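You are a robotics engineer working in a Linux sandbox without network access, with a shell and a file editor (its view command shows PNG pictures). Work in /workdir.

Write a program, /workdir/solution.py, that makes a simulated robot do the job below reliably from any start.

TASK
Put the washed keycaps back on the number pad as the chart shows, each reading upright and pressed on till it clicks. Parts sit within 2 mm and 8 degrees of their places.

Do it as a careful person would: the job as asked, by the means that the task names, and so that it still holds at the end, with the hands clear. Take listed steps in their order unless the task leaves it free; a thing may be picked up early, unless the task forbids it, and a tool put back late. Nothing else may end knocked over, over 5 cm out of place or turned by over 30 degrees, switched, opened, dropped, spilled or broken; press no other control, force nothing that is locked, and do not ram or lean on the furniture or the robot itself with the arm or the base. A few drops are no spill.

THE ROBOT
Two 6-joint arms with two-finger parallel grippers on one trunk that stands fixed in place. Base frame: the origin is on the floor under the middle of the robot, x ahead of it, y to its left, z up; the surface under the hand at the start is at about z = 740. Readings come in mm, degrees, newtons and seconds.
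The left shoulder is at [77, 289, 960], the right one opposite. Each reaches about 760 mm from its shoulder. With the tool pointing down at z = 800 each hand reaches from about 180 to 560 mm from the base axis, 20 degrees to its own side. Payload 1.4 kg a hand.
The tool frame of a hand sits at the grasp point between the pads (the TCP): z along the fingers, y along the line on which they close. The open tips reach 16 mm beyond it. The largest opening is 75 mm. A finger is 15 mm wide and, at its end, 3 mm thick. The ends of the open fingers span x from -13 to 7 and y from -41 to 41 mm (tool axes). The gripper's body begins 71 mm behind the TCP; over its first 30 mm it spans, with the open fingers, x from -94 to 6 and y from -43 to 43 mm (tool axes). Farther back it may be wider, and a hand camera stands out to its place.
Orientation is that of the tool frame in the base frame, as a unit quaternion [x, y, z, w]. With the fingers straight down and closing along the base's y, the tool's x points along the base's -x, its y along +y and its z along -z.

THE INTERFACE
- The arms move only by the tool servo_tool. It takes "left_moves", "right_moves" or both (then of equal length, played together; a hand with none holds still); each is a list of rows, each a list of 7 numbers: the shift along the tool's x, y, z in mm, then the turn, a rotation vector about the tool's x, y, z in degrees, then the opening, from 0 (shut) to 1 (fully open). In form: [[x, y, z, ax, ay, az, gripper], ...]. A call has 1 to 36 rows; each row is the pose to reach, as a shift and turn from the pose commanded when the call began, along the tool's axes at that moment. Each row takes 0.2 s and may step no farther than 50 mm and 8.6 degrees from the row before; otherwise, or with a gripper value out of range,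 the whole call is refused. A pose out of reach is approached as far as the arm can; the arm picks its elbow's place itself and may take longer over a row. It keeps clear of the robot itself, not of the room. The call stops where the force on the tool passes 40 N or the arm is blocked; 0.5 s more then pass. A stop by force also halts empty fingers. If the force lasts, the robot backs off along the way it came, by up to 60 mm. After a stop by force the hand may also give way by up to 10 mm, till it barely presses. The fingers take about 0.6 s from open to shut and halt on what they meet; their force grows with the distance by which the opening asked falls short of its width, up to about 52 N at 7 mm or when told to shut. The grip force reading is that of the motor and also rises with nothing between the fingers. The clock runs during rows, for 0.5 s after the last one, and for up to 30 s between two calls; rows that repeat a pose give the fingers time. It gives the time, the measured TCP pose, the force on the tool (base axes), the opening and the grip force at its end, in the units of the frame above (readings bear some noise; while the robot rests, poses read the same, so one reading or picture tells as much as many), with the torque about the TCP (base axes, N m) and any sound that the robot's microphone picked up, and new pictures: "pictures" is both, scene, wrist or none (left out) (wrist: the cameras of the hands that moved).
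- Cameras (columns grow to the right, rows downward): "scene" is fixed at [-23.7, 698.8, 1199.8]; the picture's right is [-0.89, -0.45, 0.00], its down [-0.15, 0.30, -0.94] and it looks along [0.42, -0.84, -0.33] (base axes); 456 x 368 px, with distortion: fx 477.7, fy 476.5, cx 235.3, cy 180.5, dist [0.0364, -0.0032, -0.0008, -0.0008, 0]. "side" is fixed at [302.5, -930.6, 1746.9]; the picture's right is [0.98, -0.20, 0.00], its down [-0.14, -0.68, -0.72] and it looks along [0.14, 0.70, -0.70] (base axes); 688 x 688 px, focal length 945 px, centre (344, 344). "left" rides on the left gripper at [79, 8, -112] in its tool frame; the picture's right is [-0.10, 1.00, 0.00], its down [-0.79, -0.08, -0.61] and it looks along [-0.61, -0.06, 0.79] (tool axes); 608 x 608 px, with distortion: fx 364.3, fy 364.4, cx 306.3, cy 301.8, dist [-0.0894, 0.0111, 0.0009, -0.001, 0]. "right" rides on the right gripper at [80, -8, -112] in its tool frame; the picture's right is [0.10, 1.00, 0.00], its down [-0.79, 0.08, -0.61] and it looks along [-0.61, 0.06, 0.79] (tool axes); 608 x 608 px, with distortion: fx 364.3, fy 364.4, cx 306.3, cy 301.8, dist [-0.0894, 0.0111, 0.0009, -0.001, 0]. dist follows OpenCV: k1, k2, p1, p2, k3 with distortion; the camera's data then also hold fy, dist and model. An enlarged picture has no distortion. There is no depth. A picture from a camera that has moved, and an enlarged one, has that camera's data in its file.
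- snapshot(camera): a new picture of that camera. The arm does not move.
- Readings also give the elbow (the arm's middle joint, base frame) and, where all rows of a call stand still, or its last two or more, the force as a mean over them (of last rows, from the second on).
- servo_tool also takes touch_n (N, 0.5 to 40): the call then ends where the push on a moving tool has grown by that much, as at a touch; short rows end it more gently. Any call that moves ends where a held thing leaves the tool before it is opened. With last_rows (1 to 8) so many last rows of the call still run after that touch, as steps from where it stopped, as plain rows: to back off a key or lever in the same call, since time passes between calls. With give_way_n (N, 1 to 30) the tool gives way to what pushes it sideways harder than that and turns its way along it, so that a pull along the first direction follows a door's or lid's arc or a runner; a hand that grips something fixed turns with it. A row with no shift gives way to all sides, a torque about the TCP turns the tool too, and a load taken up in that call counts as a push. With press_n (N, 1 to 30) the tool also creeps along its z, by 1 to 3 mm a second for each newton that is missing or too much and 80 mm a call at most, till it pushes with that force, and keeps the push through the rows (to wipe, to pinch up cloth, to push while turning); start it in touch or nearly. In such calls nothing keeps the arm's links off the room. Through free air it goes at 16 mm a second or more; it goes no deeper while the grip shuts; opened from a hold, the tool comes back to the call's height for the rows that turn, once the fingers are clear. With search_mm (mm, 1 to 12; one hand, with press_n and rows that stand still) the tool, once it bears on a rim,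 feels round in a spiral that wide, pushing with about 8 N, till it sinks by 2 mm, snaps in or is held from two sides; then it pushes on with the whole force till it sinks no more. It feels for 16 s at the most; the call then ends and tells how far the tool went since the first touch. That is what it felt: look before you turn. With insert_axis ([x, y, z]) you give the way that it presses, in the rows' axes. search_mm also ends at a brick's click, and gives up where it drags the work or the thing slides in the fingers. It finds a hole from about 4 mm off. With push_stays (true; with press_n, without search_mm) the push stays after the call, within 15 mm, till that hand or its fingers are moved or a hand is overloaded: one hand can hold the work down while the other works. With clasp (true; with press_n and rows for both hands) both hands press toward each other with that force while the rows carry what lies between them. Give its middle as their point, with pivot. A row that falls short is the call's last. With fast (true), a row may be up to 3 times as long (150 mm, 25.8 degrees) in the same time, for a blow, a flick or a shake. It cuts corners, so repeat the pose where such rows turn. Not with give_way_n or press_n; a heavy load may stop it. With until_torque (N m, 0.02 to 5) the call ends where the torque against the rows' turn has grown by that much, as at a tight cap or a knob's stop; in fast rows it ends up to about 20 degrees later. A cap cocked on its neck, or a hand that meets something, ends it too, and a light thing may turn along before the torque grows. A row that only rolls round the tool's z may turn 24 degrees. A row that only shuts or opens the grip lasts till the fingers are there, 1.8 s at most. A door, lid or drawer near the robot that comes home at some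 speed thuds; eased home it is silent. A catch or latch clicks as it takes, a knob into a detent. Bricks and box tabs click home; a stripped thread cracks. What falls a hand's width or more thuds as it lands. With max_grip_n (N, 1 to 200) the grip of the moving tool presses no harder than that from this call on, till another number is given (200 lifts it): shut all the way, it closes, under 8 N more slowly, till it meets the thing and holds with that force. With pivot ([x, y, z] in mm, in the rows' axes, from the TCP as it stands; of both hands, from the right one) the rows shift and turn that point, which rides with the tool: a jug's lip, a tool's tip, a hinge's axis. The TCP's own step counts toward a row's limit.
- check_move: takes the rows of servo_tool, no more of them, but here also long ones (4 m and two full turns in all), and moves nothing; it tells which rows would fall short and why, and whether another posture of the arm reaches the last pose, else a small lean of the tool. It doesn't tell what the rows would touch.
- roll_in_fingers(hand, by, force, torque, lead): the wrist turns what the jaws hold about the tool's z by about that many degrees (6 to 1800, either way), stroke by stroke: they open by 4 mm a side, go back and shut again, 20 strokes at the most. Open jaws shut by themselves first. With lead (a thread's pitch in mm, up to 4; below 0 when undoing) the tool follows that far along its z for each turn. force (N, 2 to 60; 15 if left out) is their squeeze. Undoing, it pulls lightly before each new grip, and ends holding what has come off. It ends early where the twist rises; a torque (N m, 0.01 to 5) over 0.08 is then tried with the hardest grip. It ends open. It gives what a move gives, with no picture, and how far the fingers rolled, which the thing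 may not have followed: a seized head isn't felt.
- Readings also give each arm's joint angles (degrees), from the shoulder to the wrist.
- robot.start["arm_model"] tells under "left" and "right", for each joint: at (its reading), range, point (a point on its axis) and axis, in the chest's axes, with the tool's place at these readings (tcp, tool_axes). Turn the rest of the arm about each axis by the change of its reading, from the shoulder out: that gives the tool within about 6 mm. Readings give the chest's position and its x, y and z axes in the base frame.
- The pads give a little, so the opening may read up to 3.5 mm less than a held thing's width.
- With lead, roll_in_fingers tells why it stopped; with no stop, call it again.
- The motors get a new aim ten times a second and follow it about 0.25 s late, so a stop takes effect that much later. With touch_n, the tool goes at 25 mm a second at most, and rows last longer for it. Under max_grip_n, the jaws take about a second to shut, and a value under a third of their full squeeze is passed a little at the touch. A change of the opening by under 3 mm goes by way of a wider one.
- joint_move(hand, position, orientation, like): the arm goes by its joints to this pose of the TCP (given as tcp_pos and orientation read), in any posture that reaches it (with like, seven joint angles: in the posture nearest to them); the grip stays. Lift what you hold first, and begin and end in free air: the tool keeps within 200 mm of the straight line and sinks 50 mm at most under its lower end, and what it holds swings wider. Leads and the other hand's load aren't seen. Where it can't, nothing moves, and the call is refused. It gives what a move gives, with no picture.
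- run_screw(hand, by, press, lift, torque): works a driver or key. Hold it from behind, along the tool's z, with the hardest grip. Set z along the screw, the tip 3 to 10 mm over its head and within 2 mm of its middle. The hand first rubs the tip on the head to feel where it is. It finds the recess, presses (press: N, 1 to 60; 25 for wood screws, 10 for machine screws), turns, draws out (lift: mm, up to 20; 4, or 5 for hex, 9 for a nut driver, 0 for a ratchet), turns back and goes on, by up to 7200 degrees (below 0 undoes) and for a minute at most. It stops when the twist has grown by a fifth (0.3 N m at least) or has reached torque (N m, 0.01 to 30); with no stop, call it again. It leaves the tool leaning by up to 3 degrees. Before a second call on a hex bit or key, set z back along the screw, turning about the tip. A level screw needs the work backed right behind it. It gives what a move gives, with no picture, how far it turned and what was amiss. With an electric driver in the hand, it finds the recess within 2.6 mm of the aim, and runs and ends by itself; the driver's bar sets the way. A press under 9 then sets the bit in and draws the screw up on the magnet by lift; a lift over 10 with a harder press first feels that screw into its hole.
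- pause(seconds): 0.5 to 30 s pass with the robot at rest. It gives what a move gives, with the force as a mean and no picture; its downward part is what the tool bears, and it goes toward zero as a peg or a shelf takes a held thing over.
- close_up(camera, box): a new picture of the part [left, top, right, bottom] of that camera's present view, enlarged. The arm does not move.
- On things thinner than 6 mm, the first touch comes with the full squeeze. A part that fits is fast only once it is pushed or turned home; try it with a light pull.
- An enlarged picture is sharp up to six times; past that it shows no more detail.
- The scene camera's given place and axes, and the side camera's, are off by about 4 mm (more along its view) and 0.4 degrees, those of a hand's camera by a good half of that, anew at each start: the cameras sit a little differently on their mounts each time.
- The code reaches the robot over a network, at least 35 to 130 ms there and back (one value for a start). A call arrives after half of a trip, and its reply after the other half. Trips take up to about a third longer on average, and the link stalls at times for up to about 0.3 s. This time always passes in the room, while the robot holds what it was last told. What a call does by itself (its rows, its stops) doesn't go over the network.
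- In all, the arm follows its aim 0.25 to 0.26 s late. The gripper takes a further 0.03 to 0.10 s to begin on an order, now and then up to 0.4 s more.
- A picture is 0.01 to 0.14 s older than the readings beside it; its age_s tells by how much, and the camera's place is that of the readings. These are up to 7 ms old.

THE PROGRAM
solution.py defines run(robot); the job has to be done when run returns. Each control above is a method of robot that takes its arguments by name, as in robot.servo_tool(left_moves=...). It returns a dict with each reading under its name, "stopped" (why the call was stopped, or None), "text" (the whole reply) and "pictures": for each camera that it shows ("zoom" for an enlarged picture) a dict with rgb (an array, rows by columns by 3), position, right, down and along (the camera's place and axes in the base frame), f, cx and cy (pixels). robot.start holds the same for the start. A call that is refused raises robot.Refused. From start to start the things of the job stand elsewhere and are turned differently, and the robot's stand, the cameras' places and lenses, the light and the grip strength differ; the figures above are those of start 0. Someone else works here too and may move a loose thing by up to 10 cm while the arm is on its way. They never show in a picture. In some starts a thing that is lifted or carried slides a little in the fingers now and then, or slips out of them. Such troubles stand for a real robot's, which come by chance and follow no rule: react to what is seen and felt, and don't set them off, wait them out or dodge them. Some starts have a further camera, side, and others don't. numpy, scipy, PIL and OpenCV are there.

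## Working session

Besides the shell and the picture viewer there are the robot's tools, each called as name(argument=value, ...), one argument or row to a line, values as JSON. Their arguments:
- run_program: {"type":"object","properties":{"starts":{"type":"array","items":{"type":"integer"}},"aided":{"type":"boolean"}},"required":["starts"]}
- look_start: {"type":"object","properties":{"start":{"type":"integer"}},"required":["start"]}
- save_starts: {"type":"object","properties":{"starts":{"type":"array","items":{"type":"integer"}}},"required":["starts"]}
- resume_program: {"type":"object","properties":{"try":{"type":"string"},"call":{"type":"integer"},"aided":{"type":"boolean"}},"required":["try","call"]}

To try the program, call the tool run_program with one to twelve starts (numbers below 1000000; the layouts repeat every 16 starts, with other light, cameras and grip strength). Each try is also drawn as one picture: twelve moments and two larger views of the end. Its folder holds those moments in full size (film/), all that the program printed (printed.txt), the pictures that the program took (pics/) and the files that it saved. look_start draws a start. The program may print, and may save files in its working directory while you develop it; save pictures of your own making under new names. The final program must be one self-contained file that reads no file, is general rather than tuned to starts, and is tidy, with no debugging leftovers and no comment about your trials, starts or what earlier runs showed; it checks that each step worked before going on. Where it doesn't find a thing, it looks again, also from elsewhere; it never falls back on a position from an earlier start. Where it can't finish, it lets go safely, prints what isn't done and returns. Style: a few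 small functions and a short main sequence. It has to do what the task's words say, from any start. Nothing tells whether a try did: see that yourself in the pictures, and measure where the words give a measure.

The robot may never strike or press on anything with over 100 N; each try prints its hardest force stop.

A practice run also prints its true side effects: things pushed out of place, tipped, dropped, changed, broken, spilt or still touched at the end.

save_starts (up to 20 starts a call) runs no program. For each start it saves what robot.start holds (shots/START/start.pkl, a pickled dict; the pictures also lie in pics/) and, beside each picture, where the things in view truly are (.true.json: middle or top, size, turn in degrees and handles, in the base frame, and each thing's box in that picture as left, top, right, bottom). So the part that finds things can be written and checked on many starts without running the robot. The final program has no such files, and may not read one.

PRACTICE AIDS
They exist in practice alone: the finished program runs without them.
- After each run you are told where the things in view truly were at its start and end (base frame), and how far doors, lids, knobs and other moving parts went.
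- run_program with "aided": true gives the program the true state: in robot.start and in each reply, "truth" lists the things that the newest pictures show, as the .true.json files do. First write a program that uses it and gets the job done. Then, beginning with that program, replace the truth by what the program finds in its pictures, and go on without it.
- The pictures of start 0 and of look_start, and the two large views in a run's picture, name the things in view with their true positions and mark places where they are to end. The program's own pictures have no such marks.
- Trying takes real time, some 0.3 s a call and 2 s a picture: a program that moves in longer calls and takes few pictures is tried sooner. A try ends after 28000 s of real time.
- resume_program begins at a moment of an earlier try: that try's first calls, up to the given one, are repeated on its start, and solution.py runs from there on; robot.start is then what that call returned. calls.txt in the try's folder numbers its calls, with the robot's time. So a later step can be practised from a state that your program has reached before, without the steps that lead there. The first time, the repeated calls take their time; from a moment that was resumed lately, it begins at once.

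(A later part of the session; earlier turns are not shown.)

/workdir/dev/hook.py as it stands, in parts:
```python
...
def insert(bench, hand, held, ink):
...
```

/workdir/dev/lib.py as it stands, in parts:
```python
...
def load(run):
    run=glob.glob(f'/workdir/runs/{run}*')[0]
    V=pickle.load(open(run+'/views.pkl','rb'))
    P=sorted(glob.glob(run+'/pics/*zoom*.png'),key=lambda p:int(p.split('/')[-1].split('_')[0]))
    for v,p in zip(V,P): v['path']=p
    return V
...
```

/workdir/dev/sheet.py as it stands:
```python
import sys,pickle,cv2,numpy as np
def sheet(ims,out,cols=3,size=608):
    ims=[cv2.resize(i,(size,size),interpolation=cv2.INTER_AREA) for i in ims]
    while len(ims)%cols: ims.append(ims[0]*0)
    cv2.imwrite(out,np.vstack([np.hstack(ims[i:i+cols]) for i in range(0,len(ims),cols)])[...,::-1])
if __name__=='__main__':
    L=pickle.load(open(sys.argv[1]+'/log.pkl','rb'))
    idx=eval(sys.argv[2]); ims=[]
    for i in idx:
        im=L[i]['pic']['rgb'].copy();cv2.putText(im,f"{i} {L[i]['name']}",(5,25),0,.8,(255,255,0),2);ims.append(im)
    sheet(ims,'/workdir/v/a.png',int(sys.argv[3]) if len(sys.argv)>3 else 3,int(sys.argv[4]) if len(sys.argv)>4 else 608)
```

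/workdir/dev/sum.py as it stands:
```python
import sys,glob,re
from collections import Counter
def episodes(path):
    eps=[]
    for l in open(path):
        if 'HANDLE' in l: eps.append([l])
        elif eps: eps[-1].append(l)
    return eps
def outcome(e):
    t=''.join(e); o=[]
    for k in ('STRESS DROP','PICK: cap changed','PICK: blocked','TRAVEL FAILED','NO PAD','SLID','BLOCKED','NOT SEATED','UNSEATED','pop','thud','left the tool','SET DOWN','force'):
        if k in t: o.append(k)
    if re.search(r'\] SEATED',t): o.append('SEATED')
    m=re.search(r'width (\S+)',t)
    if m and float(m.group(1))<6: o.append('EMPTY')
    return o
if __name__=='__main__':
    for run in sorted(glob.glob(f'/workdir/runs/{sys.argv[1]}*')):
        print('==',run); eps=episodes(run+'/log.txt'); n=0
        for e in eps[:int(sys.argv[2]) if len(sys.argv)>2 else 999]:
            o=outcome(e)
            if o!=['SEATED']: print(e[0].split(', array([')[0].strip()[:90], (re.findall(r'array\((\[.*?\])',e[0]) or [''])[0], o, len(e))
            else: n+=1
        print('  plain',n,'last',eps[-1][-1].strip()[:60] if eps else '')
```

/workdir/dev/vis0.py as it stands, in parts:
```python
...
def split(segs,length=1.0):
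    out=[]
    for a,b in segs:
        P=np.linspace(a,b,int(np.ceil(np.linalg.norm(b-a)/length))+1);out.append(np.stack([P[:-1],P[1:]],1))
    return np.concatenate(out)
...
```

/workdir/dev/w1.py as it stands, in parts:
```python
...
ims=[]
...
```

run_program(
  starts=[172,173,174,175,48012,48013,48014,48015,640005,640006,640007,640008],
)

```text
start 172: the program ran to its end; ended at 872 s after 613 calls; force stops 0; side effects: none; picture: runs/019_start172/film.png
truly, at the start (base frame, mm): seven keycap middle [364.0, 81.0, 753.0], turned 27.0 degrees; eight keycap middle [624.0, -28.0, 753.0], turned -20.0 degrees; nine keycap middle [409.0, 212.0, 753.0], turned -112.0 degrees; minus keycap middle [646.0, 90.0, 745.0], turned -80.0 degrees; four keycap middle [313.0, 151.0, 753.0], turned 59.0 degrees; five keycap middle [520.0, -204.0, 753.0], turned -158.0 degrees; six keycap middle [570.0, -19.0, 753.0], turned 5.0 degrees; plus keycap middle [637.0, 140.0, 751.0], turned -115.0 degrees; one keycap middle [408.0, -149.0, 753.0], turned -57.0 degrees; two keycap middle [404.0, 92.0, 753.0], turned -72.0 degrees; three keycap middle [342.0, -55.0, 753.0], turned 103.0 degrees; enter keycap middle [590.0, 49.0, 753.0], turned 166.0 degrees; zero keycap middle [412.0, 131.0, 753.0], turned -127.0 degrees; percent keycap middle [412.0, -103.0, 753.0], turned 66.0 degrees; point keycap middle [304.0, -22.0, 753.0], turned -165.0 degrees; green work board middle [454.0, 50.0, 746.0], turned -90.0 degrees
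truly, at the end (base frame, mm): seven keycap middle [504.0, 79.0, 772.0], turned -90.0 degrees; eight keycap middle [504.0, 60.0, 772.0], turned -88.0 degrees; nine keycap middle [504.0, 41.0, 772.0], turned -87.0 degrees; minus keycap middle [504.0, 22.0, 772.0], turned -86.0 degrees; four keycap middle [485.0, 79.0, 772.0], turned -90.0 degrees; five keycap middle [485.0, 60.0, 772.0], turned -90.0 degrees; six keycap middle [485.0, 41.0, 772.0], turned -89.0 degrees; plus keycap middle [485.0, 22.0, 772.0], turned -90.0 degrees; one keycap middle [466.0, 79.0, 772.0], turned -89.0 degrees; two keycap middle [466.0, 60.0, 772.0], turned -89.0 degrees; three keycap middle [466.0, 41.0, 772.0], turned -88.0 degrees; enter keycap middle [456.0, 22.0, 772.0], turned -87.0 degrees; zero keycap middle [447.0, 79.0, 772.0], turned -90.0 degrees; percent keycap middle [447.0, 60.0, 772.0], turned -93.0 degrees; point keycap middle [447.0, 41.0, 772.0], turned -89.0 degrees
All keycaps are pressed on.

start 173: the program ran to its end; ended at 955 s after 669 calls; force stops 0; side effects: none; picture: runs/019_start173/film.png
truly, at the start (base frame, mm): seven keycap middle [631.0, 84.0, 753.0], turned -90.0 degrees; eight keycap middle [281.0, 67.0, 753.0], turned 6.0 degrees; nine keycap middle [376.0, 101.0, 753.0], turned 11.0 degrees; minus keycap middle [366.0, 272.0, 753.0], turned -83.0 degrees; four keycap middle [313.0, -163.0, 753.0], turned -16.0 degrees; five keycap middle [514.0, -207.0, 753.0], turned 116.0 degrees; six keycap middle [341.0, -203.0, 753.0], turned 75.0 degrees; plus keycap middle [350.0, -142.0, 753.0], turned 102.0 degrees; one keycap middle [548.0, -166.0, 753.0], turned -89.0 degrees; two keycap middle [534.0, 240.0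, 753.0], turned 95.0 degrees; three keycap middle [625.0, 23.0, 753.0], turned -7.0 degrees; enter keycap middle [341.0, 169.0, 753.0], turned -111.0 degrees; zero keycap middle [290.0, 150.0, 753.0], turned 9.0 degrees; percent keycap middle [487.0, 243.0, 753.0], turned 33.0 degrees; point keycap middle [644.0, 174.0, 745.0], turned 167.0 degrees; green work board middle [454.0, 50.0, 746.0], turned -90.0 degrees
truly, at the end (base frame, mm): seven keycap middle [504.0, 79.0, 772.0], turned -90.0 degrees; eight keycap middle [504.0, 60.0, 772.0], turned -89.0 degrees; nine keycap middle [504.0, 41.0, 772.0], turned -90.0 degrees; minus keycap middle [504.0, 22.0, 772.0], turned -88.0 degrees; four keycap middle [485.0, 79.0, 772.0], turned -90.0 degrees; five keycap middle [485.0, 60.0, 772.0], turned -92.0 degrees; six keycap middle [485.0, 41.0, 772.0], turned -90.0 degrees; plus keycap middle [485.0, 22.0, 772.0], turned -89.0 degrees; one keycap middle [466.0, 79.0, 772.0], turned -90.0 degrees; two keycap middle [466.0, 60.0, 772.0], turned -88.0 degrees; three keycap middle [466.0, 41.0, 772.0], turned -90.0 degrees; enter keycap middle [457.0, 22.0, 772.0], turned -89.0 degrees; zero keycap middle [447.0, 79.0, 772.0], turned -90.0 degrees; percent keycap middle [447.0, 60.0, 772.0], turned -90.0 degrees; point keycap middle [447.0, 41.0, 772.0], turned -89.0 degrees
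All keycaps are pressed on.

start 174: the program ran to its end; ended at 929 s after 596 calls; force stops 0; side effects: none; picture: runs/019_start174/film.png
truly, at the start (base frame, mm): seven keycap middle [276.0, 18.0, 753.0], turned -103.0 degrees; eight keycap middle [243.0, -60.0, 753.0], turned -97.0 degrees; nine keycap middle [597.0, -8.0, 748.0], turned -163.0 degrees; minus keycap middle [594.0, 66.0, 749.0], turned 61.0 degrees; four keycap middle [230.0, -200.0, 753.0], turned -10.0 degrees; five keycap middle [492.0, 31.0, 753.0], turned -138.0 degrees; six keycap middle [545.0, -22.0, 753.0], turned 157.0 degrees; plus keycap middle [551.0, -162.0, 753.0], turned 160.0 degrees; one keycap middle [430.0, -261.0, 753.0], turned -171.0 degrees; two keycap middle [317.0, 131.0, 753.0], turned -165.0 degrees; three keycap middle [509.0, -19.0, 753.0], turned 7.0 degrees; enter keycap middle [585.0, 159.0, 753.0], turned 50.0 degrees; zero keycap middle [579.0, -229.0, 753.0], turned 129.0 degrees; percent keycap middle [288.0, -247.0, 753.0], turned 80.0 degrees; point keycap middle [384.0, 52.0, 753.0], turned 6.0 degrees; number pad middle [429.0, -50.0, 759.0], turned -90.0 degrees
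truly, at the end (base frame, mm): seven keycap middle [454.0, -21.0, 772.0], turned -90.0 degrees; eight keycap middle [454.0, -40.0, 772.0], turned -90.0 degrees; nine keycap middle [454.0, -59.0, 772.0], turned -89.0 degrees; minus keycap middle [454.0, -78.0, 772.0], turned -90.0 degrees; four keycap middle [435.0, -21.0, 772.0], turned -90.0 degrees; five keycap middle [435.0, -40.0, 772.0], turned -89.0 degrees; six keycap middle [435.0, -59.0, 772.0], turned -91.0 degrees; plus keycap middle [435.0, -78.0, 772.0], turned -90.0 degrees; one keycap middle [416.0, -21.0, 772.0], turned -90.0 degrees; two keycap middle [416.0, -40.0, 772.0], turned -90.0 degrees; three keycap middle [416.0, -59.0, 772.0], turned -90.0 degrees; enter keycap middle [406.0, -78.0, 772.0], turned -88.0 degrees; zero keycap middle [397.0, -21.0, 772.0], turned -91.0 degrees; percent keycap middle [397.0, -40.0, 772.0], turned -89.0 degrees; point keycap middle [397.0, -59.0, 772.0], turned -89.0 degrees; green work board middle [404.0, -50.0, 746.0], turned -90.0 degrees
All keycaps are pressed on.

start 175: the program ran to its end; ended at 855 s after 607 calls; force stops 0; side effects: none; picture: runs/019_start175/film.png
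truly, at the start (base frame, mm): seven keycap middle [616.0, 124.0, 753.0], turned 88.0 degrees; eight keycap middle [455.0, -160.0, 753.0], turned -10.0 degrees; nine keycap middle [470.0, 204.0, 753.0], turned -179.0 degrees; minus keycap middle [439.0, 153.0, 753.0], turned -22.0 degrees; four keycap middle [356.0, -272.0, 753.0], turned 170.0 degrees; five keycap middle [496.0, -154.0, 753.0], turned 159.0 degrees; six keycap middle [436.0, 62.0, 753.0], turned 27.0 degrees; plus keycap middle [383.0, 18.0, 753.0], turned -160.0 degrees; one keycap middle [638.0, -11.0, 751.0], turned 69.0 degrees; two keycap middle [555.0, 152.0, 753.0], turned -88.0 degrees; three keycap middle [382.0, -230.0, 753.0], turned 23.0 degrees; enter keycap middle [571.0, 207.0, 753.0], turned -8.0 degrees; zero keycap middle [554.0, -173.0, 753.0], turned -131.0 degrees; percent keycap middle [349.0, 129.0, 753.0], turned 84.0 degrees; point keycap middle [395.0, -82.0, 753.0], turned 45.0 degrees; green work board middle [454.0, -50.0, 746.0], turned -90.0 degrees
truly, at the end (base frame, mm): seven keycap middle [504.0, -21.0, 772.0], turned -90.0 degrees; eight keycap middle [504.0, -40.0, 772.0], turned -88.0 degrees; nine keycap middle [504.0, -59.0, 772.0], turned -89.0 degrees; minus keycap middle [504.0, -78.0, 772.0], turned -86.0 degrees; four keycap middle [485.0, -21.0, 772.0], turned -89.0 degrees; five keycap middle [485.0, -40.0, 772.0], turned -91.0 degrees; six keycap middle [485.0, -59.0, 772.0], turned -89.0 degrees; plus keycap middle [485.0, -78.0, 772.0], turned -90.0 degrees; one keycap middle [466.0, -21.0, 772.0], turned -89.0 degrees; two keycap middle [466.0, -40.0, 772.0], turned -88.0 degrees; three keycap middle [466.0, -59.0, 772.0], turned -89.0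 degrees; enter keycap middle [456.0, -78.0, 772.0], turned -88.0 degrees; zero keycap middle [447.0, -21.0, 772.0], turned -90.0 degrees; percent keycap middle [447.0, -40.0, 772.0], turned -86.0 degrees; point keycap middle [447.0, -59.0, 772.0], turned -91.0 degrees
All keycaps are pressed on.

start 48012: the program ran to its end; ended at 898 s after 664 calls; force stops 0; side effects: none; picture: runs/019_start48012/film.png
truly, at the start (base frame, mm): seven keycap middle [364.0, 81.0, 753.0], turned 27.0 degrees; eight keycap middle [624.0, -28.0, 753.0], turned -20.0 degrees; nine keycap middle [409.0, 212.0, 753.0], turned -112.0 degrees; minus keycap middle [646.0, 90.0, 745.0], turned -80.0 degrees; four keycap middle [313.0, 151.0, 753.0], turned 59.0 degrees; five keycap middle [520.0, -204.0, 753.0], turned -158.0 degrees; six keycap middle [570.0, -19.0, 753.0], turned 5.0 degrees; plus keycap middle [637.0, 140.0, 751.0], turned -115.0 degrees; one keycap middle [408.0, -149.0, 753.0], turned -57.0 degrees; two keycap middle [404.0, 92.0, 753.0], turned -72.0 degrees; three keycap middle [342.0, -55.0, 753.0], turned 103.0 degrees; enter keycap middle [590.0, 49.0, 753.0], turned 166.0 degrees; zero keycap middle [412.0, 131.0, 753.0], turned -127.0 degrees; percent keycap middle [412.0, -103.0, 753.0], turned 66.0 degrees; point keycap middle [304.0, -22.0, 753.0], turned -165.0 degrees; green work board middle [454.0, 50.0, 746.0], turned -90.0 degrees
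truly, at the end (base frame, mm): seven keycap middle [504.0, 79.0, 772.0], turned -90.0 degrees; eight keycap middle [504.0, 60.0, 772.0], turned -90.0 degrees; nine keycap middle [504.0, 41.0, 772.0], turned -90.0 degrees; minus keycap middle [504.0, 22.0, 772.0], turned -89.0 degrees; four keycap middle [485.0, 79.0, 772.0], turned -90.0 degrees; five keycap middle [485.0, 60.0, 772.0], turned -89.0 degrees; six keycap middle [485.0, 41.0, 772.0], turned -90.0 degrees; plus keycap middle [485.0, 22.0, 772.0], turned -88.0 degrees; one keycap middle [466.0, 79.0, 772.0], turned -89.0 degrees; two keycap middle [466.0, 60.0, 772.0], turned -89.0 degrees; three keycap middle [466.0, 41.0, 772.0], turned -88.0 degrees; enter keycap middle [456.0, 22.0, 772.0], turned -88.0 degrees; zero keycap middle [447.0, 79.0, 772.0], turned -90.0 degrees; percent keycap middle [447.0, 60.0, 772.0], turned -91.0 degrees; point keycap middle [447.0, 41.0, 772.0], turned -89.0 degrees
All keycaps are pressed on.

start 48013: the program ran to its end; ended at 986 s after 678 calls; force stops 0; side effects: none; picture: runs/019_start48013/film.png
truly, at the start (base frame, mm): seven keycap middle [631.0, 84.0, 753.0], turned -90.0 degrees; eight keycap middle [281.0, 67.0, 753.0], turned 6.0 degrees; nine keycap middle [376.0, 101.0, 753.0], turned 11.0 degrees; minus keycap middle [366.0, 272.0, 753.0], turned -83.0 degrees; four keycap middle [313.0, -163.0, 753.0], turned -16.0 degrees; five keycap middle [514.0, -207.0, 753.0], turned 116.0 degrees; six keycap middle [341.0, -203.0, 753.0], turned 75.0 degrees; plus keycap middle [350.0, -142.0, 753.0], turned 102.0 degrees; one keycap middle [548.0, -166.0, 753.0], turned -89.0 degrees; two keycap middle [534.0,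 240.0, 753.0], turned 95.0 degrees; three keycap middle [625.0, 23.0, 753.0], turned -7.0 degrees; enter keycap middle [341.0, 169.0, 753.0], turned -111.0 degrees; zero keycap middle [290.0, 150.0, 753.0], turned 9.0 degrees; percent keycap middle [487.0, 243.0, 753.0], turned 33.0 degrees; point keycap middle [644.0, 174.0, 745.0], turned 167.0 degrees; green work board middle [454.0, 50.0, 746.0], turned -90.0 degrees
truly, at the end (base frame, mm): seven keycap middle [504.0, 79.0, 772.0], turned -90.0 degrees; eight keycap middle [504.0, 60.0, 772.0], turned -90.0 degrees; nine keycap middle [504.0, 41.0, 772.0], turned -90.0 degrees; minus keycap middle [504.0, 22.0, 772.0], turned -90.0 degrees; four keycap middle [485.0, 79.0, 772.0], turned -91.0 degrees; five keycap middle [485.0, 60.0, 772.0], turned -91.0 degrees; six keycap middle [485.0, 41.0, 772.0], turned -91.0 degrees; plus keycap middle [485.0, 22.0, 772.0], turned -89.0 degrees; one keycap middle [466.0, 79.0, 772.0], turned -90.0 degrees; two keycap middle [466.0, 60.0, 772.0], turned -89.0 degrees; three keycap middle [466.0, 41.0, 772.0], turned -89.0 degrees; enter keycap middle [456.0, 22.0, 772.0], turned -89.0 degrees; zero keycap middle [447.0, 79.0, 772.0], turned -89.0 degrees; percent keycap middle [447.0, 60.0, 772.0], turned -90.0 degrees; point keycap middle [447.0, 41.0, 772.0], turned -89.0 degrees
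All keycaps are pressed on.

start 48014: the program ran to its end; ended at 938 s after 632 calls; force stops 0; side effects: none; picture: runs/019_start48014/film.png
truly, at the start (base frame, mm): seven keycap middle [276.0, 18.0, 753.0], turned -103.0 degrees; eight keycap middle [243.0, -60.0, 753.0], turned -97.0 degrees; nine keycap middle [597.0, -8.0, 748.0], turned -163.0 degrees; minus keycap middle [594.0, 66.0, 749.0], turned 61.0 degrees; four keycap middle [230.0, -200.0, 753.0], turned -10.0 degrees; five keycap middle [492.0, 31.0, 753.0], turned -138.0 degrees; six keycap middle [545.0, -22.0, 753.0], turned 157.0 degrees; plus keycap middle [551.0, -162.0, 753.0], turned 160.0 degrees; one keycap middle [430.0, -261.0, 753.0], turned -171.0 degrees; two keycap middle [317.0, 131.0, 753.0], turned -165.0 degrees; three keycap middle [509.0, -19.0, 753.0], turned 7.0 degrees; enter keycap middle [585.0, 159.0, 753.0], turned 50.0 degrees; zero keycap middle [579.0, -229.0, 753.0], turned 129.0 degrees; percent keycap middle [288.0, -247.0, 753.0], turned 80.0 degrees; point keycap middle [384.0, 52.0, 753.0], turned 6.0 degrees; green work board middle [404.0, -50.0, 746.0], turned -90.0 degrees
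truly, at the end (base frame, mm): seven keycap middle [454.0, -21.0, 772.0], turned -90.0 degrees; eight keycap middle [454.0, -40.0, 772.0], turned -90.0 degrees; nine keycap middle [454.0, -59.0, 772.0], turned -90.0 degrees; minus keycap middle [454.0, -78.0, 772.0], turned -87.0 degrees; four keycap middle [435.0, -21.0, 772.0], turned -88.0 degrees; five keycap middle [435.0, -40.0, 772.0], turned -92.0 degrees; six keycap middle [435.0, -59.0, 772.0], turned -92.0 degrees; plus keycap middle [435.0, -78.0, 772.0], turned -93.0 degrees; one keycap middle [416.0, -21.0, 772.0], turned -90.0 degrees; two keycap middle [416.0, -40.0, 772.0], turned -90.0 degrees; three keycap middle [416.0, -59.0, 772.0], turned -89.0 degrees; enter keycap middle [406.0, -78.0, 772.0], turned -92.0 degrees; zero keycap middle [397.0, -21.0, 772.0], turned -91.0 degrees; percent keycap middle [397.0, -40.0, 772.0], turned -89.0 degrees; point keycap middle [397.0, -59.0, 772.0], turned -88.0 degrees; green work board middle [404.0, -50.0, 746.0], turned -90.0 degrees
All keycaps are pressed on.

start 48015: the program ran to its end; ended at 892 s after 593 calls; force stops 0; side effects: none; picture: runs/019_start48015/film.png
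truly, at the start (base frame, mm): seven keycap middle [616.0, 124.0, 753.0], turned 88.0 degrees; eight keycap middle [455.0, -160.0, 753.0], turned -10.0 degrees; nine keycap middle [470.0, 204.0, 753.0], turned -179.0 degrees; minus keycap middle [439.0, 153.0, 753.0], turned -22.0 degrees; four keycap middle [356.0, -272.0, 753.0], turned 170.0 degrees; five keycap middle [496.0, -154.0, 753.0], turned 159.0 degrees; six keycap middle [436.0, 62.0, 753.0], turned 27.0 degrees; plus keycap middle [383.0, 18.0, 753.0], turned -160.0 degrees; one keycap middle [638.0, -11.0, 751.0], turned 69.0 degrees; two keycap middle [555.0, 152.0, 753.0], turned -88.0 degrees; three keycap middle [382.0, -230.0, 753.0], turned 23.0 degrees; enter keycap middle [571.0, 207.0, 753.0], turned -8.0 degrees; zero keycap middle [554.0, -173.0, 753.0], turned -131.0 degrees; percent keycap middle [349.0, 129.0, 753.0], turned 84.0 degrees; point keycap middle [395.0, -82.0, 753.0], turned 45.0 degrees; green work board middle [454.0, -50.0, 746.0], turned -90.0 degrees
truly, at the end (base frame, mm): seven keycap middle [504.0, -21.0, 772.0], turned -90.0 degrees; eight keycap middle [504.0, -40.0, 772.0], turned -88.0 degrees; nine keycap middle [504.0, -59.0, 772.0], turned -86.0 degrees; minus keycap middle [504.0, -78.0, 772.0], turned -90.0 degrees; four keycap middle [485.0, -21.0, 772.0], turned -90.0 degrees; five keycap middle [485.0, -40.0, 772.0], turned -88.0 degrees; six keycap middle [485.0, -59.0, 772.0], turned -87.0 degrees; plus keycap middle [485.0, -78.0, 772.0], turned -92.0 degrees; one keycap middle [466.0, -21.0, 772.0], turned -93.0 degrees; two keycap middle [466.0, -40.0, 772.0], turned -88.0 degrees; three keycap middle [466.0, -59.0, 772.0], turned -88.0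 degrees; enter keycap middle [457.0, -78.0, 772.0], turned -89.0 degrees; zero keycap middle [447.0, -21.0, 772.0], turned -90.0 degrees; percent keycap middle [447.0, -40.0, 772.0], turned -92.0 degrees; point keycap middle [447.0, -59.0, 772.0], turned -89.0 degrees
All keycaps are pressed on.

start 640005: the program ran to its end; ended at 854 s after 577 calls; force stops 0; side effects: none; picture: runs/019_start640005/film.png
truly, at the start (base frame, mm): seven keycap middle [525.0, 223.0, 753.0], turned -178.0 degrees; eight keycap middle [232.0, 119.0, 753.0], turned 18.0 degrees; nine keycap middle [505.0, 32.0, 753.0], turned 174.0 degrees; minus keycap middle [311.0, 207.0, 753.0], turned 93.0 degrees; four keycap middle [539.0, -92.0, 750.0], turned 99.0 degrees; five keycap middle [180.0, 114.0, 753.0], turned -61.0 degrees; six keycap middle [244.0, -226.0, 753.0], turned -118.0 degrees; plus keycap middle [392.0, -97.0, 753.0], turned 89.0 degrees; one keycap middle [252.0, -89.0, 753.0], turned 33.0 degrees; two keycap middle [498.0, 161.0, 753.0], turned 145.0 degrees; three keycap middle [555.0, -173.0, 745.0], turned 93.0 degrees; enter keycap middle [250.0, -28.0, 753.0], turned -95.0 degrees; zero keycap middle [469.0, 25.0, 753.0], turned -161.0 degrees; percent keycap middle [501.0, -219.0, 753.0], turned 19.0 degrees; point keycap middle [491.0, -121.0, 753.0], turned 108.0 degrees; number pad middle [379.0, 0.0, 759.0], turned -90.0 degrees
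truly, at the end (base frame, mm): seven keycap middle [404.0, 29.0, 772.0], turned -90.0 degrees; eight keycap middle [404.0, 10.0, 772.0], turned -90.0 degrees; nine keycap middle [404.0, -10.0, 772.0], turned -90.0 degrees; minus keycap middle [404.0, -29.0, 772.0], turned -87.0 degrees; four keycap middle [385.0, 29.0, 772.0], turned -92.0 degrees; five keycap middle [385.0, 9.0, 772.0], turned -89.0 degrees; six keycap middle [385.0, -10.0, 772.0], turned -90.0 degrees; plus keycap middle [385.0, -29.0, 772.0], turned -91.0 degrees; one keycap middle [366.0, 28.0, 772.0], turned -89.0 degrees; two keycap middle [366.0, 9.0, 772.0], turned -89.0 degrees; three keycap middle [366.0, -10.0, 772.0], turned -90.0 degrees; enter keycap middle [356.0, -29.0, 772.0], turned -89.0 degrees; zero keycap middle [347.0, 28.0, 772.0], turned -89.0 degrees; percent keycap middle [347.0, 9.0, 772.0], turned -88.0 degrees; point keycap middle [347.0, -10.0, 772.0], turned -90.0 degrees
All keycaps are pressed on.

start 640006: the program ran to its end; ended at 814 s after 605 calls; force stops 0; side effects: none; picture: runs/019_start640006/film.png
truly, at the start (base frame, mm): seven keycap middle [311.0, 134.0, 753.0], turned -79.0 degrees; eight keycap middle [298.0, -43.0, 753.0], turned 118.0 degrees; nine keycap middle [454.0, 14.0, 753.0], turned 130.0 degrees; minus keycap middle [529.0, -162.0, 753.0], turned -108.0 degrees; four keycap middle [344.0, -223.0, 753.0], turned 152.0 degrees; five keycap middle [207.0, 35.0, 753.0], turned 147.0 degrees; six keycap middle [376.0, -103.0, 753.0], turned -107.0 degrees; plus keycap middle [292.0, 205.0, 753.0], turned 178.0 degrees; one keycap middle [458.0, -191.0, 753.0], turned -61.0 degrees; two keycap middle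 [517.0, -110.0, 753.0], turned 31.0 degrees; three keycap middle [558.0, 176.0, 745.0], turned -46.0 degrees; enter keycap middle [255.0, 45.0, 753.0], turned -179.0 degrees; zero keycap middle [493.0, 98.0, 753.0], turned -113.0 degrees; percent keycap middle [501.0, -216.0, 753.0], turned -171.0 degrees; point keycap middle [356.0, 206.0, 753.0], turned -5.0 degrees; number pad middle [379.0, 0.0, 759.0], turned -90.0 degrees
truly, at the end (base frame, mm): seven keycap middle [404.0, 29.0, 772.0], turned -90.0 degrees; eight keycap middle [404.0, 10.0, 772.0], turned -88.0 degrees; nine keycap middle [404.0, -10.0, 772.0], turned -91.0 degrees; minus keycap middle [404.0, -29.0, 772.0], turned -89.0 degrees; four keycap middle [385.0, 29.0, 772.0], turned -92.0 degrees; five keycap middle [385.0, 10.0, 772.0], turned -90.0 degrees; six keycap middle [385.0, -10.0, 772.0], turned -89.0 degrees; plus keycap middle [385.0, -29.0, 772.0], turned -89.0 degrees; one keycap middle [366.0, 29.0, 772.0], turned -90.0 degrees; two keycap middle [366.0, 9.0, 772.0], turned -90.0 degrees; three keycap middle [366.0, -10.0, 772.0], turned -87.0 degrees; enter keycap middle [356.0, -29.0, 772.0], turned -87.0 degrees; zero keycap middle [347.0, 28.0, 772.0], turned -88.0 degrees; percent keycap middle [347.0, 9.0, 772.0], turned -91.0 degrees; point keycap middle [347.0, -10.0, 772.0], turned -88.0 degrees
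All keycaps are pressed on.

start 640007: the program ran to its end; ended at 878 s after 614 calls; force stops 0; side effects: none; picture: runs/019_start640007/film.png
truly, at the start (base frame, mm): seven keycap middle [473.0, -177.0, 753.0], turned 121.0 degrees; eight keycap middle [389.0, -35.0, 753.0], turned 10.0 degrees; nine keycap middle [559.0, -39.0, 753.0], turned -21.0 degrees; minus keycap middle [513.0, 80.0, 753.0], turned -58.0 degrees; four keycap middle [292.0, -306.0, 753.0], turned 20.0 degrees; five keycap middle [528.0, -252.0, 753.0], turned -11.0 degrees; six keycap middle [519.0, -326.0, 753.0], turned 177.0 degrees; plus keycap middle [660.0, -195.0, 745.0], turned -174.0 degrees; one keycap middle [333.0, -187.0, 753.0], turned 179.0 degrees; two keycap middle [556.0, -151.0, 753.0], turned -146.0 degrees; three keycap middle [423.0, -179.0, 753.0], turned 170.0 degrees; enter keycap middle [323.0, -58.0, 753.0], turned 109.0 degrees; zero keycap middle [640.0, -146.0, 750.0], turned -105.0 degrees; percent keycap middle [445.0, 134.0, 753.0], turned 163.0 degrees; point keycap middle [359.0, -106.0, 753.0], turned 32.0 degrees; green work board middle [454.0, -100.0, 746.0], turned -90.0 degrees
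truly, at the end (base frame, mm): seven keycap middle [504.0, -71.0, 772.0], turned -90.0 degrees; eight keycap middle [504.0, -90.0, 772.0], turned -88.0 degrees; nine keycap middle [504.0, -109.0, 772.0], turned -90.0 degrees; minus keycap middle [504.0, -128.0, 772.0], turned -90.0 degrees; four keycap middle [485.0, -71.0, 772.0], turned -90.0 degrees; five keycap middle [485.0, -90.0, 772.0], turned -89.0 degrees; six keycap middle [485.0, -109.0, 772.0], turned -90.0 degrees; plus keycap middle [485.0, -128.0, 772.0], turned -90.0 degrees; one keycap middle [466.0, -71.0, 772.0], turned -92.0 degrees; two keycap middle [466.0, -90.0, 772.0], turned -92.0 degrees; three keycap middle [466.0, -109.0, 772.0], turned -90.0 degrees; enter keycap middle [456.0, -128.0, 772.0], turned -89.0 degrees; zero keycap middle [447.0, -71.0, 772.0], turned -91.0 degrees; percent keycap middle [447.0, -90.0, 772.0], turned -88.0 degrees; point keycap middle [447.0, -109.0, 772.0], turned -90.0 degrees; green work board middle [454.0, -100.0, 746.0], turned -90.0 degrees
All keycaps are pressed on.

start 640008: the program ran to its end; ended at 2260 s after 1433 calls; force stops 0; side effects: none; picture: runs/019_start640008/film.png
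truly, at the start (base frame, mm): seven keycap middle [596.0, 129.0, 753.0], turned 135.0 degrees; eight keycap middle [571.0, 208.0, 753.0], turned 117.0 degrees; nine keycap middle [354.0, 40.0, 753.0], turned -92.0 degrees; minus keycap middle [550.0, 52.0, 753.0], turned 168.0 degrees; four keycap middle [262.0, -68.0, 753.0], turned -104.0 degrees; five keycap middle [523.0, 131.0, 753.0], turned 124.0 degrees; six keycap middle [447.0, 192.0, 753.0], turned 48.0 degrees; plus keycap middle [427.0, 123.0, 753.0], turned 79.0 degrees; one keycap middle [390.0, 12.0, 753.0], turned 56.0 degrees; two keycap middle [604.0, -160.0, 750.0], turned -114.0 degrees; three keycap middle [383.0, 69.0, 753.0], turned 27.0 degrees; enter keycap middle [490.0, 169.0, 753.0], turned -133.0 degrees; zero keycap middle [414.0, -50.0, 753.0], turned 65.0 degrees; percent keycap middle [498.0, -174.0, 753.0], turned 153.0 degrees; point keycap middle [510.0, -248.0, 752.0], turned -179.0 degrees; number pad middle [515.0, -21.0, 759.0], turned -135.0 degrees
truly, at the end (base frame, mm): seven keycap middle [553.0, -18.0, 772.0], turned -135.0 degrees; eight keycap middle [329.0, -61.0, 753.0], turned -132.0 degrees; nine keycap middle [354.0, 40.0, 753.0], turned -92.0 degrees; minus keycap middle [444.0, 61.0, 753.0], turned -134.0 degrees; four keycap middle [262.0, -68.0, 753.0], turned -104.0 degrees; five keycap middle [526.0, -18.0, 772.0], turned -135.0 degrees; six keycap middle [320.0, 33.0, 753.0], turned -134.0 degrees; plus keycap middle [500.0, -45.0, 772.0], turned -133.0 degrees; one keycap middle [526.0, 9.0, 772.0], turned -135.0 degrees; two keycap middle [604.0, -160.0, 750.0], turned -114.0 degrees; three keycap middle [383.0, 69.0, 753.0], turned 27.0 degrees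; enter keycap middle [479.0, -25.0, 772.0], turned -135.0 degrees; zero keycap middle [414.0, -50.0, 753.0], turned 65.0 degrees; percent keycap middle [498.0, -174.0, 753.0], turned 153.0 degrees; point keycap middle [510.0, -248.0, 752.0], turned -180.0 degrees
Not pressed on: 8 9 - 4 6 2 3 0 % .
```

View /workdir/runs/019_start640008/film.png

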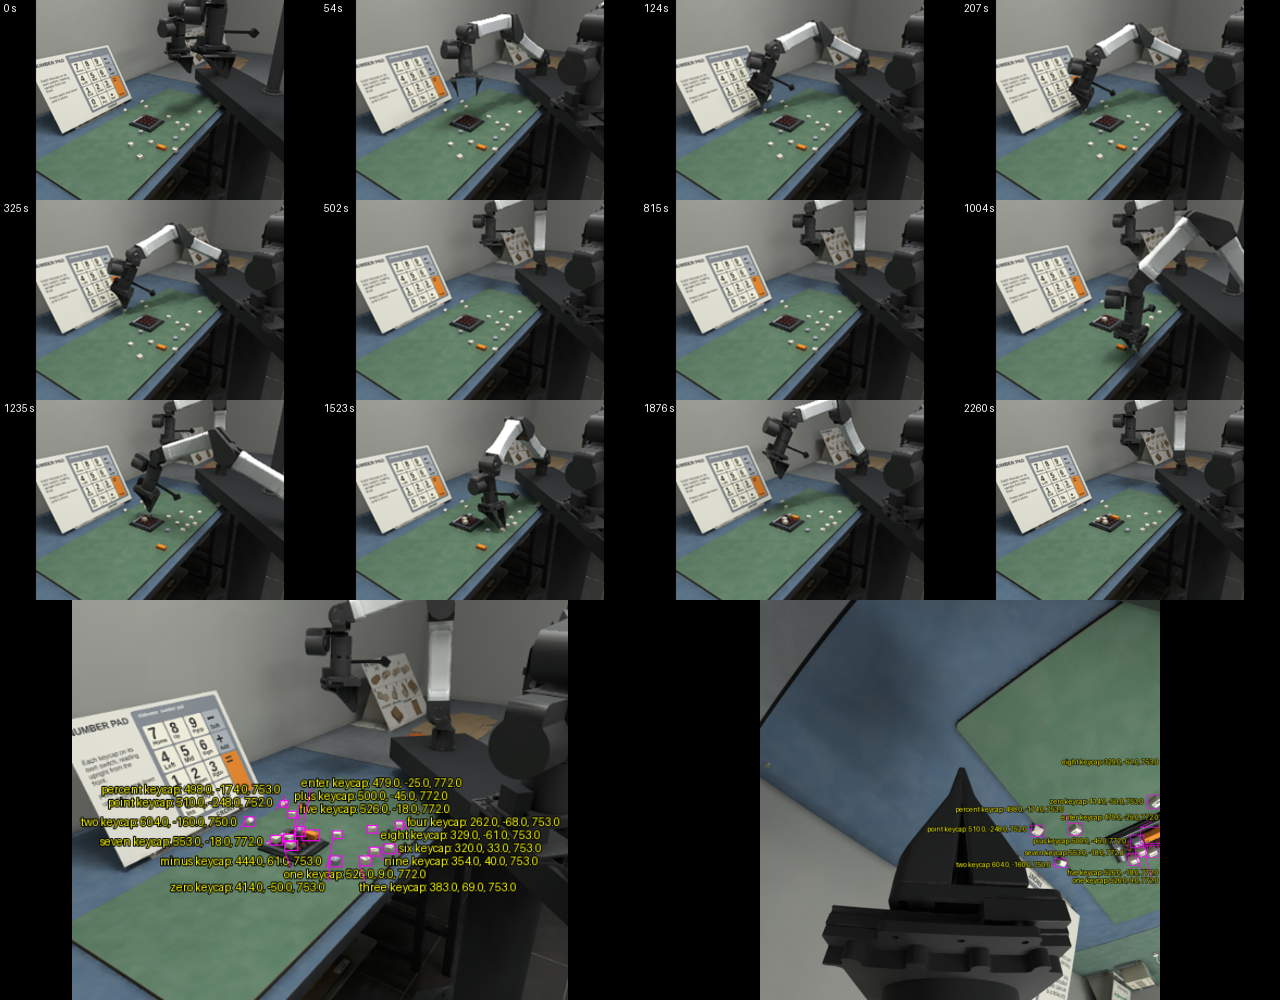

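```bash
cd /workdir && cp solution.py solution_019.py && cp -r src src_019 && cat dev/dbg.py && cat dev/lib.py && cat dev/ep.py && python - <<'E'
import json,glob,numpy as np,re
fs=sorted(glob.glob('runs/019_start640008/pics/*zoom.json'),key=lambda f:int(re.findall(r'(\d+)_zoom',f)[0]))
print(len(fs))
for f in fs[:130]:
    j=json.load(open(f)); p=np.array(j['position']); R=np.c_[j['right'],j['down'],j['along']]
    ray=R@np.array([(304-j['cx'])/j['f'],(304-j['cy'])/j['f'],1]); t=p+ray*(760-p[2])/ray[2]
    print(f.split('/')[-1][:4],p.round(0),round(j['f']),t[:2].round(0))
E
```

```text
import pickle
np.set_printoptions(precision=2, suppress=True, linewidth=200, legacy='1.25')
VIEWS = []; MOVES = []
CALLS = [0, 0]
BENCH = []; LIMIT = 1150
import time
T0 = time.time()
def log(*a):
    if a[0] != '  pad guess':
        with open('log.txt', 'a') as f: print(f'[{len(VIEWS)-1}/{CALLS[0]}]', *a, file=f)
_init = Bench.__init__
def init(self, robot): _init(self, robot); BENCH.append(self)
Bench.__init__ = init
_look = Hand.look
def look(self, point, span):
    v = _look(self, point, span); CALLS[0] += 1; b = BENCH[0]
    VIEWS.append(dict(pose=v.pose.copy(), hand=self.pose, name=self.name, point=np.array(point), span=span, width=self.width, f=v.f, centre=v.centre, fingers=self.fingers(), reading=self.reading, pad=b.pad, seated=list(b.seated), loose=[tuple(c) for c in b.loose], call=CALLS[0], cal=[(h.offsets, h.eye.copy()) for h in b.hands]))
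    return v
Hand.look = look
_tc = track_cap
def track_cap(view, cap, covers, leeway):
    r = _tc(view, cap, covers, leeway); VIEWS[-1]['cap'] = (tuple(cap), leeway, r and tuple(r)); return r
_tp = track_pad
def track_pad(view, guess, seated, covers, leeway):
    r = _tp(view, guess, seated, covers, leeway); VIEWS[-1]['track'] = (guess, covers, leeway, r); return r
_servo = Hand.servo
def servo(self, poses, **o):
    if CALLS[0] > LIMIT: raise SystemError('budget')
    before, t0 = self.reading, self.reply['time']
    _servo(self, poses, **o); CALLS[0] += 1
    MOVES.append(dict(side=self.side, before=before, goal=self.offset(poses[-1], -self.offsets), after=self.reading, n=len(poses), call=CALLS[0], time=self.reply['time'], push=self.push, view=len(VIEWS), q=self.reply[self.name + '_joint angles'], width=self.width, opening=self.opening))
    extra = [l for l in self.reply['text'].split('\n') if not l.startswith(('left_', 'right_', 'time', 'chest')) and 'joints allow' not in l]
    if extra: log('   reply:', extra, self.reply.get('heard'))
Hand.servo = servo
_run = run
def run(robot):
    try: _run(robot)
    except SystemError: print('BUDGET')
    finally: pickle.dump(VIEWS, open('views.pkl', 'wb')); pickle.dump(MOVES, open('moves.pkl', 'wb'))
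import sys,pickle,glob,cv2,numpy as np
sys.path.insert(0,'/workdir/dev')
from sheet import sheet
np.set_printoptions(precision=2, suppress=True, linewidth=200, legacy='1.25')
def log(*a): print(*a)
def load(run):
    run=glob.glob(f'/workdir/runs/{run}*')[0]
    V=pickle.load(open(run+'/views.pkl','rb'))
    P=sorted(glob.glob(run+'/pics/*zoom*.png'),key=lambda p:int(p.split('/')[-1].split('_')[0]))
    for v,p in zip(V,P): v['path']=p
    return V
def rgb(v): return cv2.imread(v['path'])[...,::-1].copy()
def show(V,idx,cols=4,size=400):
    ims=[]
    for i in idx:
        im=rgb(V[i]);cv2.putText(im,str(i),(5,35),0,1.2,(255,255,0),2);ims.append(im)
    sheet(ims,'/workdir/v/a.png',cols,size)
def source(): return ''.join(open(f).read() for f in sorted(glob.glob('/workdir/src/[a-g]_*.py')))
NAMES=dict(zip('seven eight nine minus four five six plus one two three enter zero percent point'.split(),'789-456+123=0%.'))
def truth(start):
    import json
    T={}
    for f in glob.glob(f'/workdir/shots/{start}/pics/*.true.json'):
        for t in json.load(open(f))['things']: T[t['name']]=t
    return T
def overlay(G,view,img,items,centre,span,size=600,text=''):
    s=view.scale(centre); c=view.project(np.array(centre)); k=size/(span*s)
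    M=np.array([[k,0,size/2-k*c[0]],[0,k,size/2-k*c[1]]])
    im=cv2.warpAffine(img,M,(size,size),flags=cv2.INTER_CUBIC); im=np.uint8(255*(im/255.)**0.6)
    for edges,col in items:
        for p in view.project(edges.mean(1)) if len(edges) else []:
            cv2.circle(im,tuple(np.int32((p*k+M[:,2])*16).tolist()),16,col,-1,cv2.LINE_AA,4)
    cv2.putText(im,text,(4,18),0,0.55,(255,255,0),1,cv2.LINE_AA)
    return im
def mkview(G,v): return G['View'](dict(rgb=rgb(v),f=v['f'],cx=v['centre'][0],cy=v['centre'][1]),v['pose'])
import sys; sys.path.insert(0,'/workdir/dev')
from sum import *
for a in sys.argv[1:]:
    run,v=a.split(':')
    for e in episodes(f'/workdir/runs/{run}/log.txt'):
        if e[0].startswith(f'[{v}/'):
            print('==',run); print(''.join(re.sub(r' +',' ',l.replace('array',''))[:170].rstrip()+'\n' for l in e if '   pad ' not in l or float(l.split()[3])<0.6),end='')
672
004_ [ 336.   84. 1022.] 436 [468. -36.]
006_ [450. 199. 916.] 849 [637. 135.]
008_ [447. 241. 916.] 849 [639. 197.]
011_ [489. 241. 903.] 849 [704. 194.]
013_ [382.  86. 986.] 904 [512. -16.]
016_ [515. 154. 943.] 832 [508. -17.]
018_ [347. 111. 889.] 822 [517. -20.]
021_ [350. -63. 942.] 824 [515. -13.]
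023_ [366.  32. 952.] 818 [513. -15.]
027_ [ 281. -133.  957.] 842 [367. -46.]
030_ [ 246. -122.  961.] 842 [307. -43.]
032_ [ 236. -175.  962.] 842 [ 307. -105.]
034_ [ 396.  -97. 1001.] 921 [511. -17.]
037_ [369.  36. 952.] 830 [508. -14.]
039_ [ 341. -128.  889.] 834 [515. -14.]
042_ [ 514. -164.  954.] 828 [514. -15.]
044_ [ 437. -126.  965.] 826 [511. -17.]
048_ [ 398. -121. 1027.] 319 [679. 130.]
049_ [ 398. -121. 1027.] 2141 [596. 143.]
050_ [ 398. -121. 1027.] 2077 [520. 139.]
051_ [ 398. -121. 1027.] 2012 [485. 176.]
052_ [ 398. -121. 1027.] 1917 [440. 196.]
054_ [ 398. -121. 1027.] 2118 [552.  62.]
055_ [ 398. -121. 1027.] 1900 [424. 125.]
056_ [ 398. -121. 1027.] 1851 [ 610. -149.]
059_ [ 456. -207.  909.] 1801 [ 610. -155.]
061_ [ 547. -300.  911.] 1783 [ 611. -154.]
064_ [ 399. -123. 1025.] 1789 [383.  67.]
065_ [ 399. -123. 1025.] 1603 [392.  10.]
066_ [ 399. -123. 1025.] 1486 [358.  42.]
067_ [ 399. -123. 1025.] 1563 [436. -28.]
070_ [ 337. -143. 1040.] 319 [627.   9.]
071_ [ 337. -143. 1040.] 1981 [ 504. -167.]
072_ [ 337. -143. 1040.] 1833 [ 518. -237.]
076_ [ 411.  205. 1023.] 319 [639. -15.]
077_ [ 411.  205. 1023.] 1883 [563. 212.]
081_ [ 274. -135. 1049.] 319 [528.  -2.]
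082_ [ 274. -135. 1049.] 1652 [282. -52.]
085_ [ 486. -126.  868.] 1940 [ 601. -163.]
087_ [ 484. -120.  853.] 1892 [ 598. -157.]
089_ [ 483. -119.  846.] 1867 [ 597. -155.]
094_ [ 435. -248.  998.] 319 [858.  17.]
095_ [ 435. -248.  998.] 2024 [ 608. -161.]
098_ [ 382. -254.  848.] 1902 [ 518. -246.]
100_ [ 369. -259.  832.] 1873 [ 502. -251.]
102_ [ 367. -260.  825.] 1870 [ 503. -251.]
107_ [ 351. -289. 1027.] 319 [ 710. -203.]
108_ [ 351. -289. 1027.] 2059 [ 511. -247.]
111_ [ 484. -123.  871.] 1974 [ 602. -161.]
113_ [ 483. -119.  852.] 1876 [ 597. -154.]
115_ [ 482. -117.  847.] 1867 [ 597. -154.]
117_ [ 484. -116.  847.] 1851 [ 596. -154.]
122_ [ 421. -220.  998.] 319 [876. -25.]
123_ [ 421. -220.  998.] 2030 [ 607. -160.]
125_ [ 463. -208.  923.] 1783 [ 604. -161.]
128_ [ 379. -256.  846.] 1902 [ 511. -247.]
130_ [ 369. -260.  833.] 1892 [ 502. -251.]
132_ [ 369. -260.  827.] 1851 [ 503. -250.]
134_ [ 368. -260.  825.] 1870 [ 502. -251.]
139_ [ 349. -283. 1027.] 319 [ 718. -208.]
140_ [ 349. -283. 1027.] 2054 [ 511. -246.]
142_ [ 483. -123.  868.] 1961 [ 600. -160.]
144_ [ 483. -117.  854.] 1894 [ 598. -154.]
147_ [ 482. -118.  845.] 1870 [ 597. -155.]
149_ [ 484. -117.  847.] 1836 [ 598. -154.]
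151_ [ 484. -117.  846.] 1867 [ 596. -154.]
156_ [ 411. -186.  998.] 319 [894. -73.]
158_ [ 411. -186.  998.] 2033 [ 605. -156.]
160_ [ 463. -205.  922.] 1783 [ 602. -158.]
162_ [ 379. -257.  846.] 1902 [ 511. -247.]
165_ [ 369. -261.  833.] 1891 [ 502. -251.]
167_ [ 368. -261.  826.] 1851 [ 502. -251.]
169_ [ 369. -262.  824.] 1851 [ 502. -251.]
173_ [ 348. -244. 1027.] 319 [ 715. -261.]
174_ [ 348. -244. 1027.] 2056 [ 511. -245.]
177_ [ 483. -124.  871.] 1956 [ 601. -159.]
179_ [ 483. -119.  853.] 1894 [ 598. -155.]
181_ [ 483. -119.  846.] 1867 [ 596. -155.]
183_ [ 483. -119.  846.] 1851 [ 597. -155.]
185_ [ 483. -118.  845.] 1854 [ 597. -156.]
190_ [ 417. -206.  998.] 319 [880. -45.]
191_ [ 417. -206.  998.] 2033 [ 607. -159.]
193_ [ 463. -207.  923.] 1782 [ 604. -161.]
195_ [ 371. -241.  824.] 1866 [ 511. -246.]
197_ [ 360. -245.  810.] 1857 [ 500. -250.]
200_ [ 359. -244.  803.] 1851 [ 501. -250.]
202_ [ 359. -244.  802.] 1836 [ 500. -248.]
206_ [ 346. -276. 1025.] 319 [ 717. -218.]
207_ [ 346. -276. 1025.] 2058 [ 511. -246.]
210_ [ 484. -124.  870.] 1956 [ 600. -160.]
212_ [ 482. -118.  850.] 1897 [ 597. -155.]
214_ [ 483. -117.  849.] 1866 [ 598. -154.]
216_ [ 484. -117.  847.] 1850 [ 597. -155.]
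218_ [ 483. -118.  846.] 1869 [ 597. -155.]
222_ [ 408. -167.  997.] 319 [ 907. -100.]
223_ [ 408. -167.  997.] 2031 [ 605. -155.]
226_ [ 463. -204.  924.] 1800 [ 603. -156.]
228_ [ 483. -124.  867.] 1964 [ 600. -159.]
230_ [ 483. -118.  854.] 1908 [ 597. -155.]
232_ [ 484. -118.  847.] 1851 [ 597. -155.]
234_ [ 484. -117.  846.] 1851 [ 597. -155.]
236_ [ 483. -118.  844.] 1856 [ 596. -154.]
242_ [ 425. -230.  997.] 319 [876.  -6.]
243_ [ 425. -230.  997.] 2024 [ 607. -160.]
245_ [ 487. -114.  870.] 1961 [ 601. -159.]
247_ [ 488. -108.  855.] 1891 [ 598. -155.]
249_ [ 488. -107.  848.] 1866 [ 597. -153.]
252_ [ 487. -108.  845.] 1851 [ 596. -154.]
256_ [ 431. -243.  998.] 319 [861.   9.]
257_ [ 431. -243.  998.] 2028 [ 608. -159.]
259_ [ 483. -111.  860.] 1934 [ 602. -160.]
261_ [ 480. -103.  841.] 1878 [ 596. -153.]
264_ [ 480. -104.  835.] 1867 [ 594. -153.]
266_ [ 479. -105.  832.] 1840 [ 595. -152.]
268_ [ 480. -105.  835.] 1870 [ 596. -155.]
272_ [ 412. -192.  996.] 319 [897. -62.]
273_ [ 412. -192.  996.] 2030 [ 606. -159.]
275_ [ 463. -207.  922.] 1785 [ 603. -161.]
279_ [510. 233. 842.] 1914 [589. 142.]
281_ [514. 232. 824.] 1834 [584. 146.]
283_ [513. 233. 818.] 1824 [583. 149.]
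285_ [514. 232. 816.] 1809 [583. 150.]
288_ [514. 232. 834.] 1809 [607. 121.]
296_ [ 270.  -98. 1057.] 319 [380. 127.]
297_ [ 270.  -98. 1057.] 2061 [317. -15.]
299_ [ 238. -118.  858.] 1959 [321. -13.]
301_ [ 234. -120.  838.] 1894 [312. -22.]
304_ [ 254.  -89. 1054.] 319 [405. 108.]
305_ [ 254.  -89. 1054.] 2065 [314. -14.]
307_ [ 237. -115.  858.] 1939 [320. -12.]
```

```bash
cd /workdir && cat dev/sheet.py && cat > dev/pics.py <<'E'
import sys,cv2; sys.path.insert(0,'/workdir/dev')
from sheet import sheet
run=sys.argv[1]; ims=[]
for n in sys.argv[2:]:
    im=cv2.imread(f'/workdir/runs/{run}/pics/{int(n):03d}_zoom.png')[...,::-1].copy()
    cv2.putText(im,str(n),(5,35),0,1.2,(255,255,0),2); ims.append(im)
sheet(ims,'/workdir/v/a.png',4,400)
E
python dev/pics.py 019_start640008 6 27 30 32 85 87 89 102 299 301 285 288
```

```text
import sys,pickle,cv2,numpy as np
def sheet(ims,out,cols=3,size=608):
    ims=[cv2.resize(i,(size,size),interpolation=cv2.INTER_AREA) for i in ims]
    while len(ims)%cols: ims.append(ims[0]*0)
    cv2.imwrite(out,np.vstack([np.hstack(ims[i:i+cols]) for i in range(0,len(ims),cols)])[...,::-1])
if __name__=='__main__':
    L=pickle.load(open(sys.argv[1]+'/log.pkl','rb'))
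    idx=eval(sys.argv[2]); ims=[]
    for i in idx:
        im=L[i]['pic']['rgb'].copy();cv2.putText(im,f"{i} {L[i]['name']}",(5,25),0,.8,(255,255,0),2);ims.append(im)
    sheet(ims,'/workdir/v/a.png',int(sys.argv[3]) if len(sys.argv)>3 else 3,int(sys.argv[4]) if len(sys.argv)>4 else 608)
```

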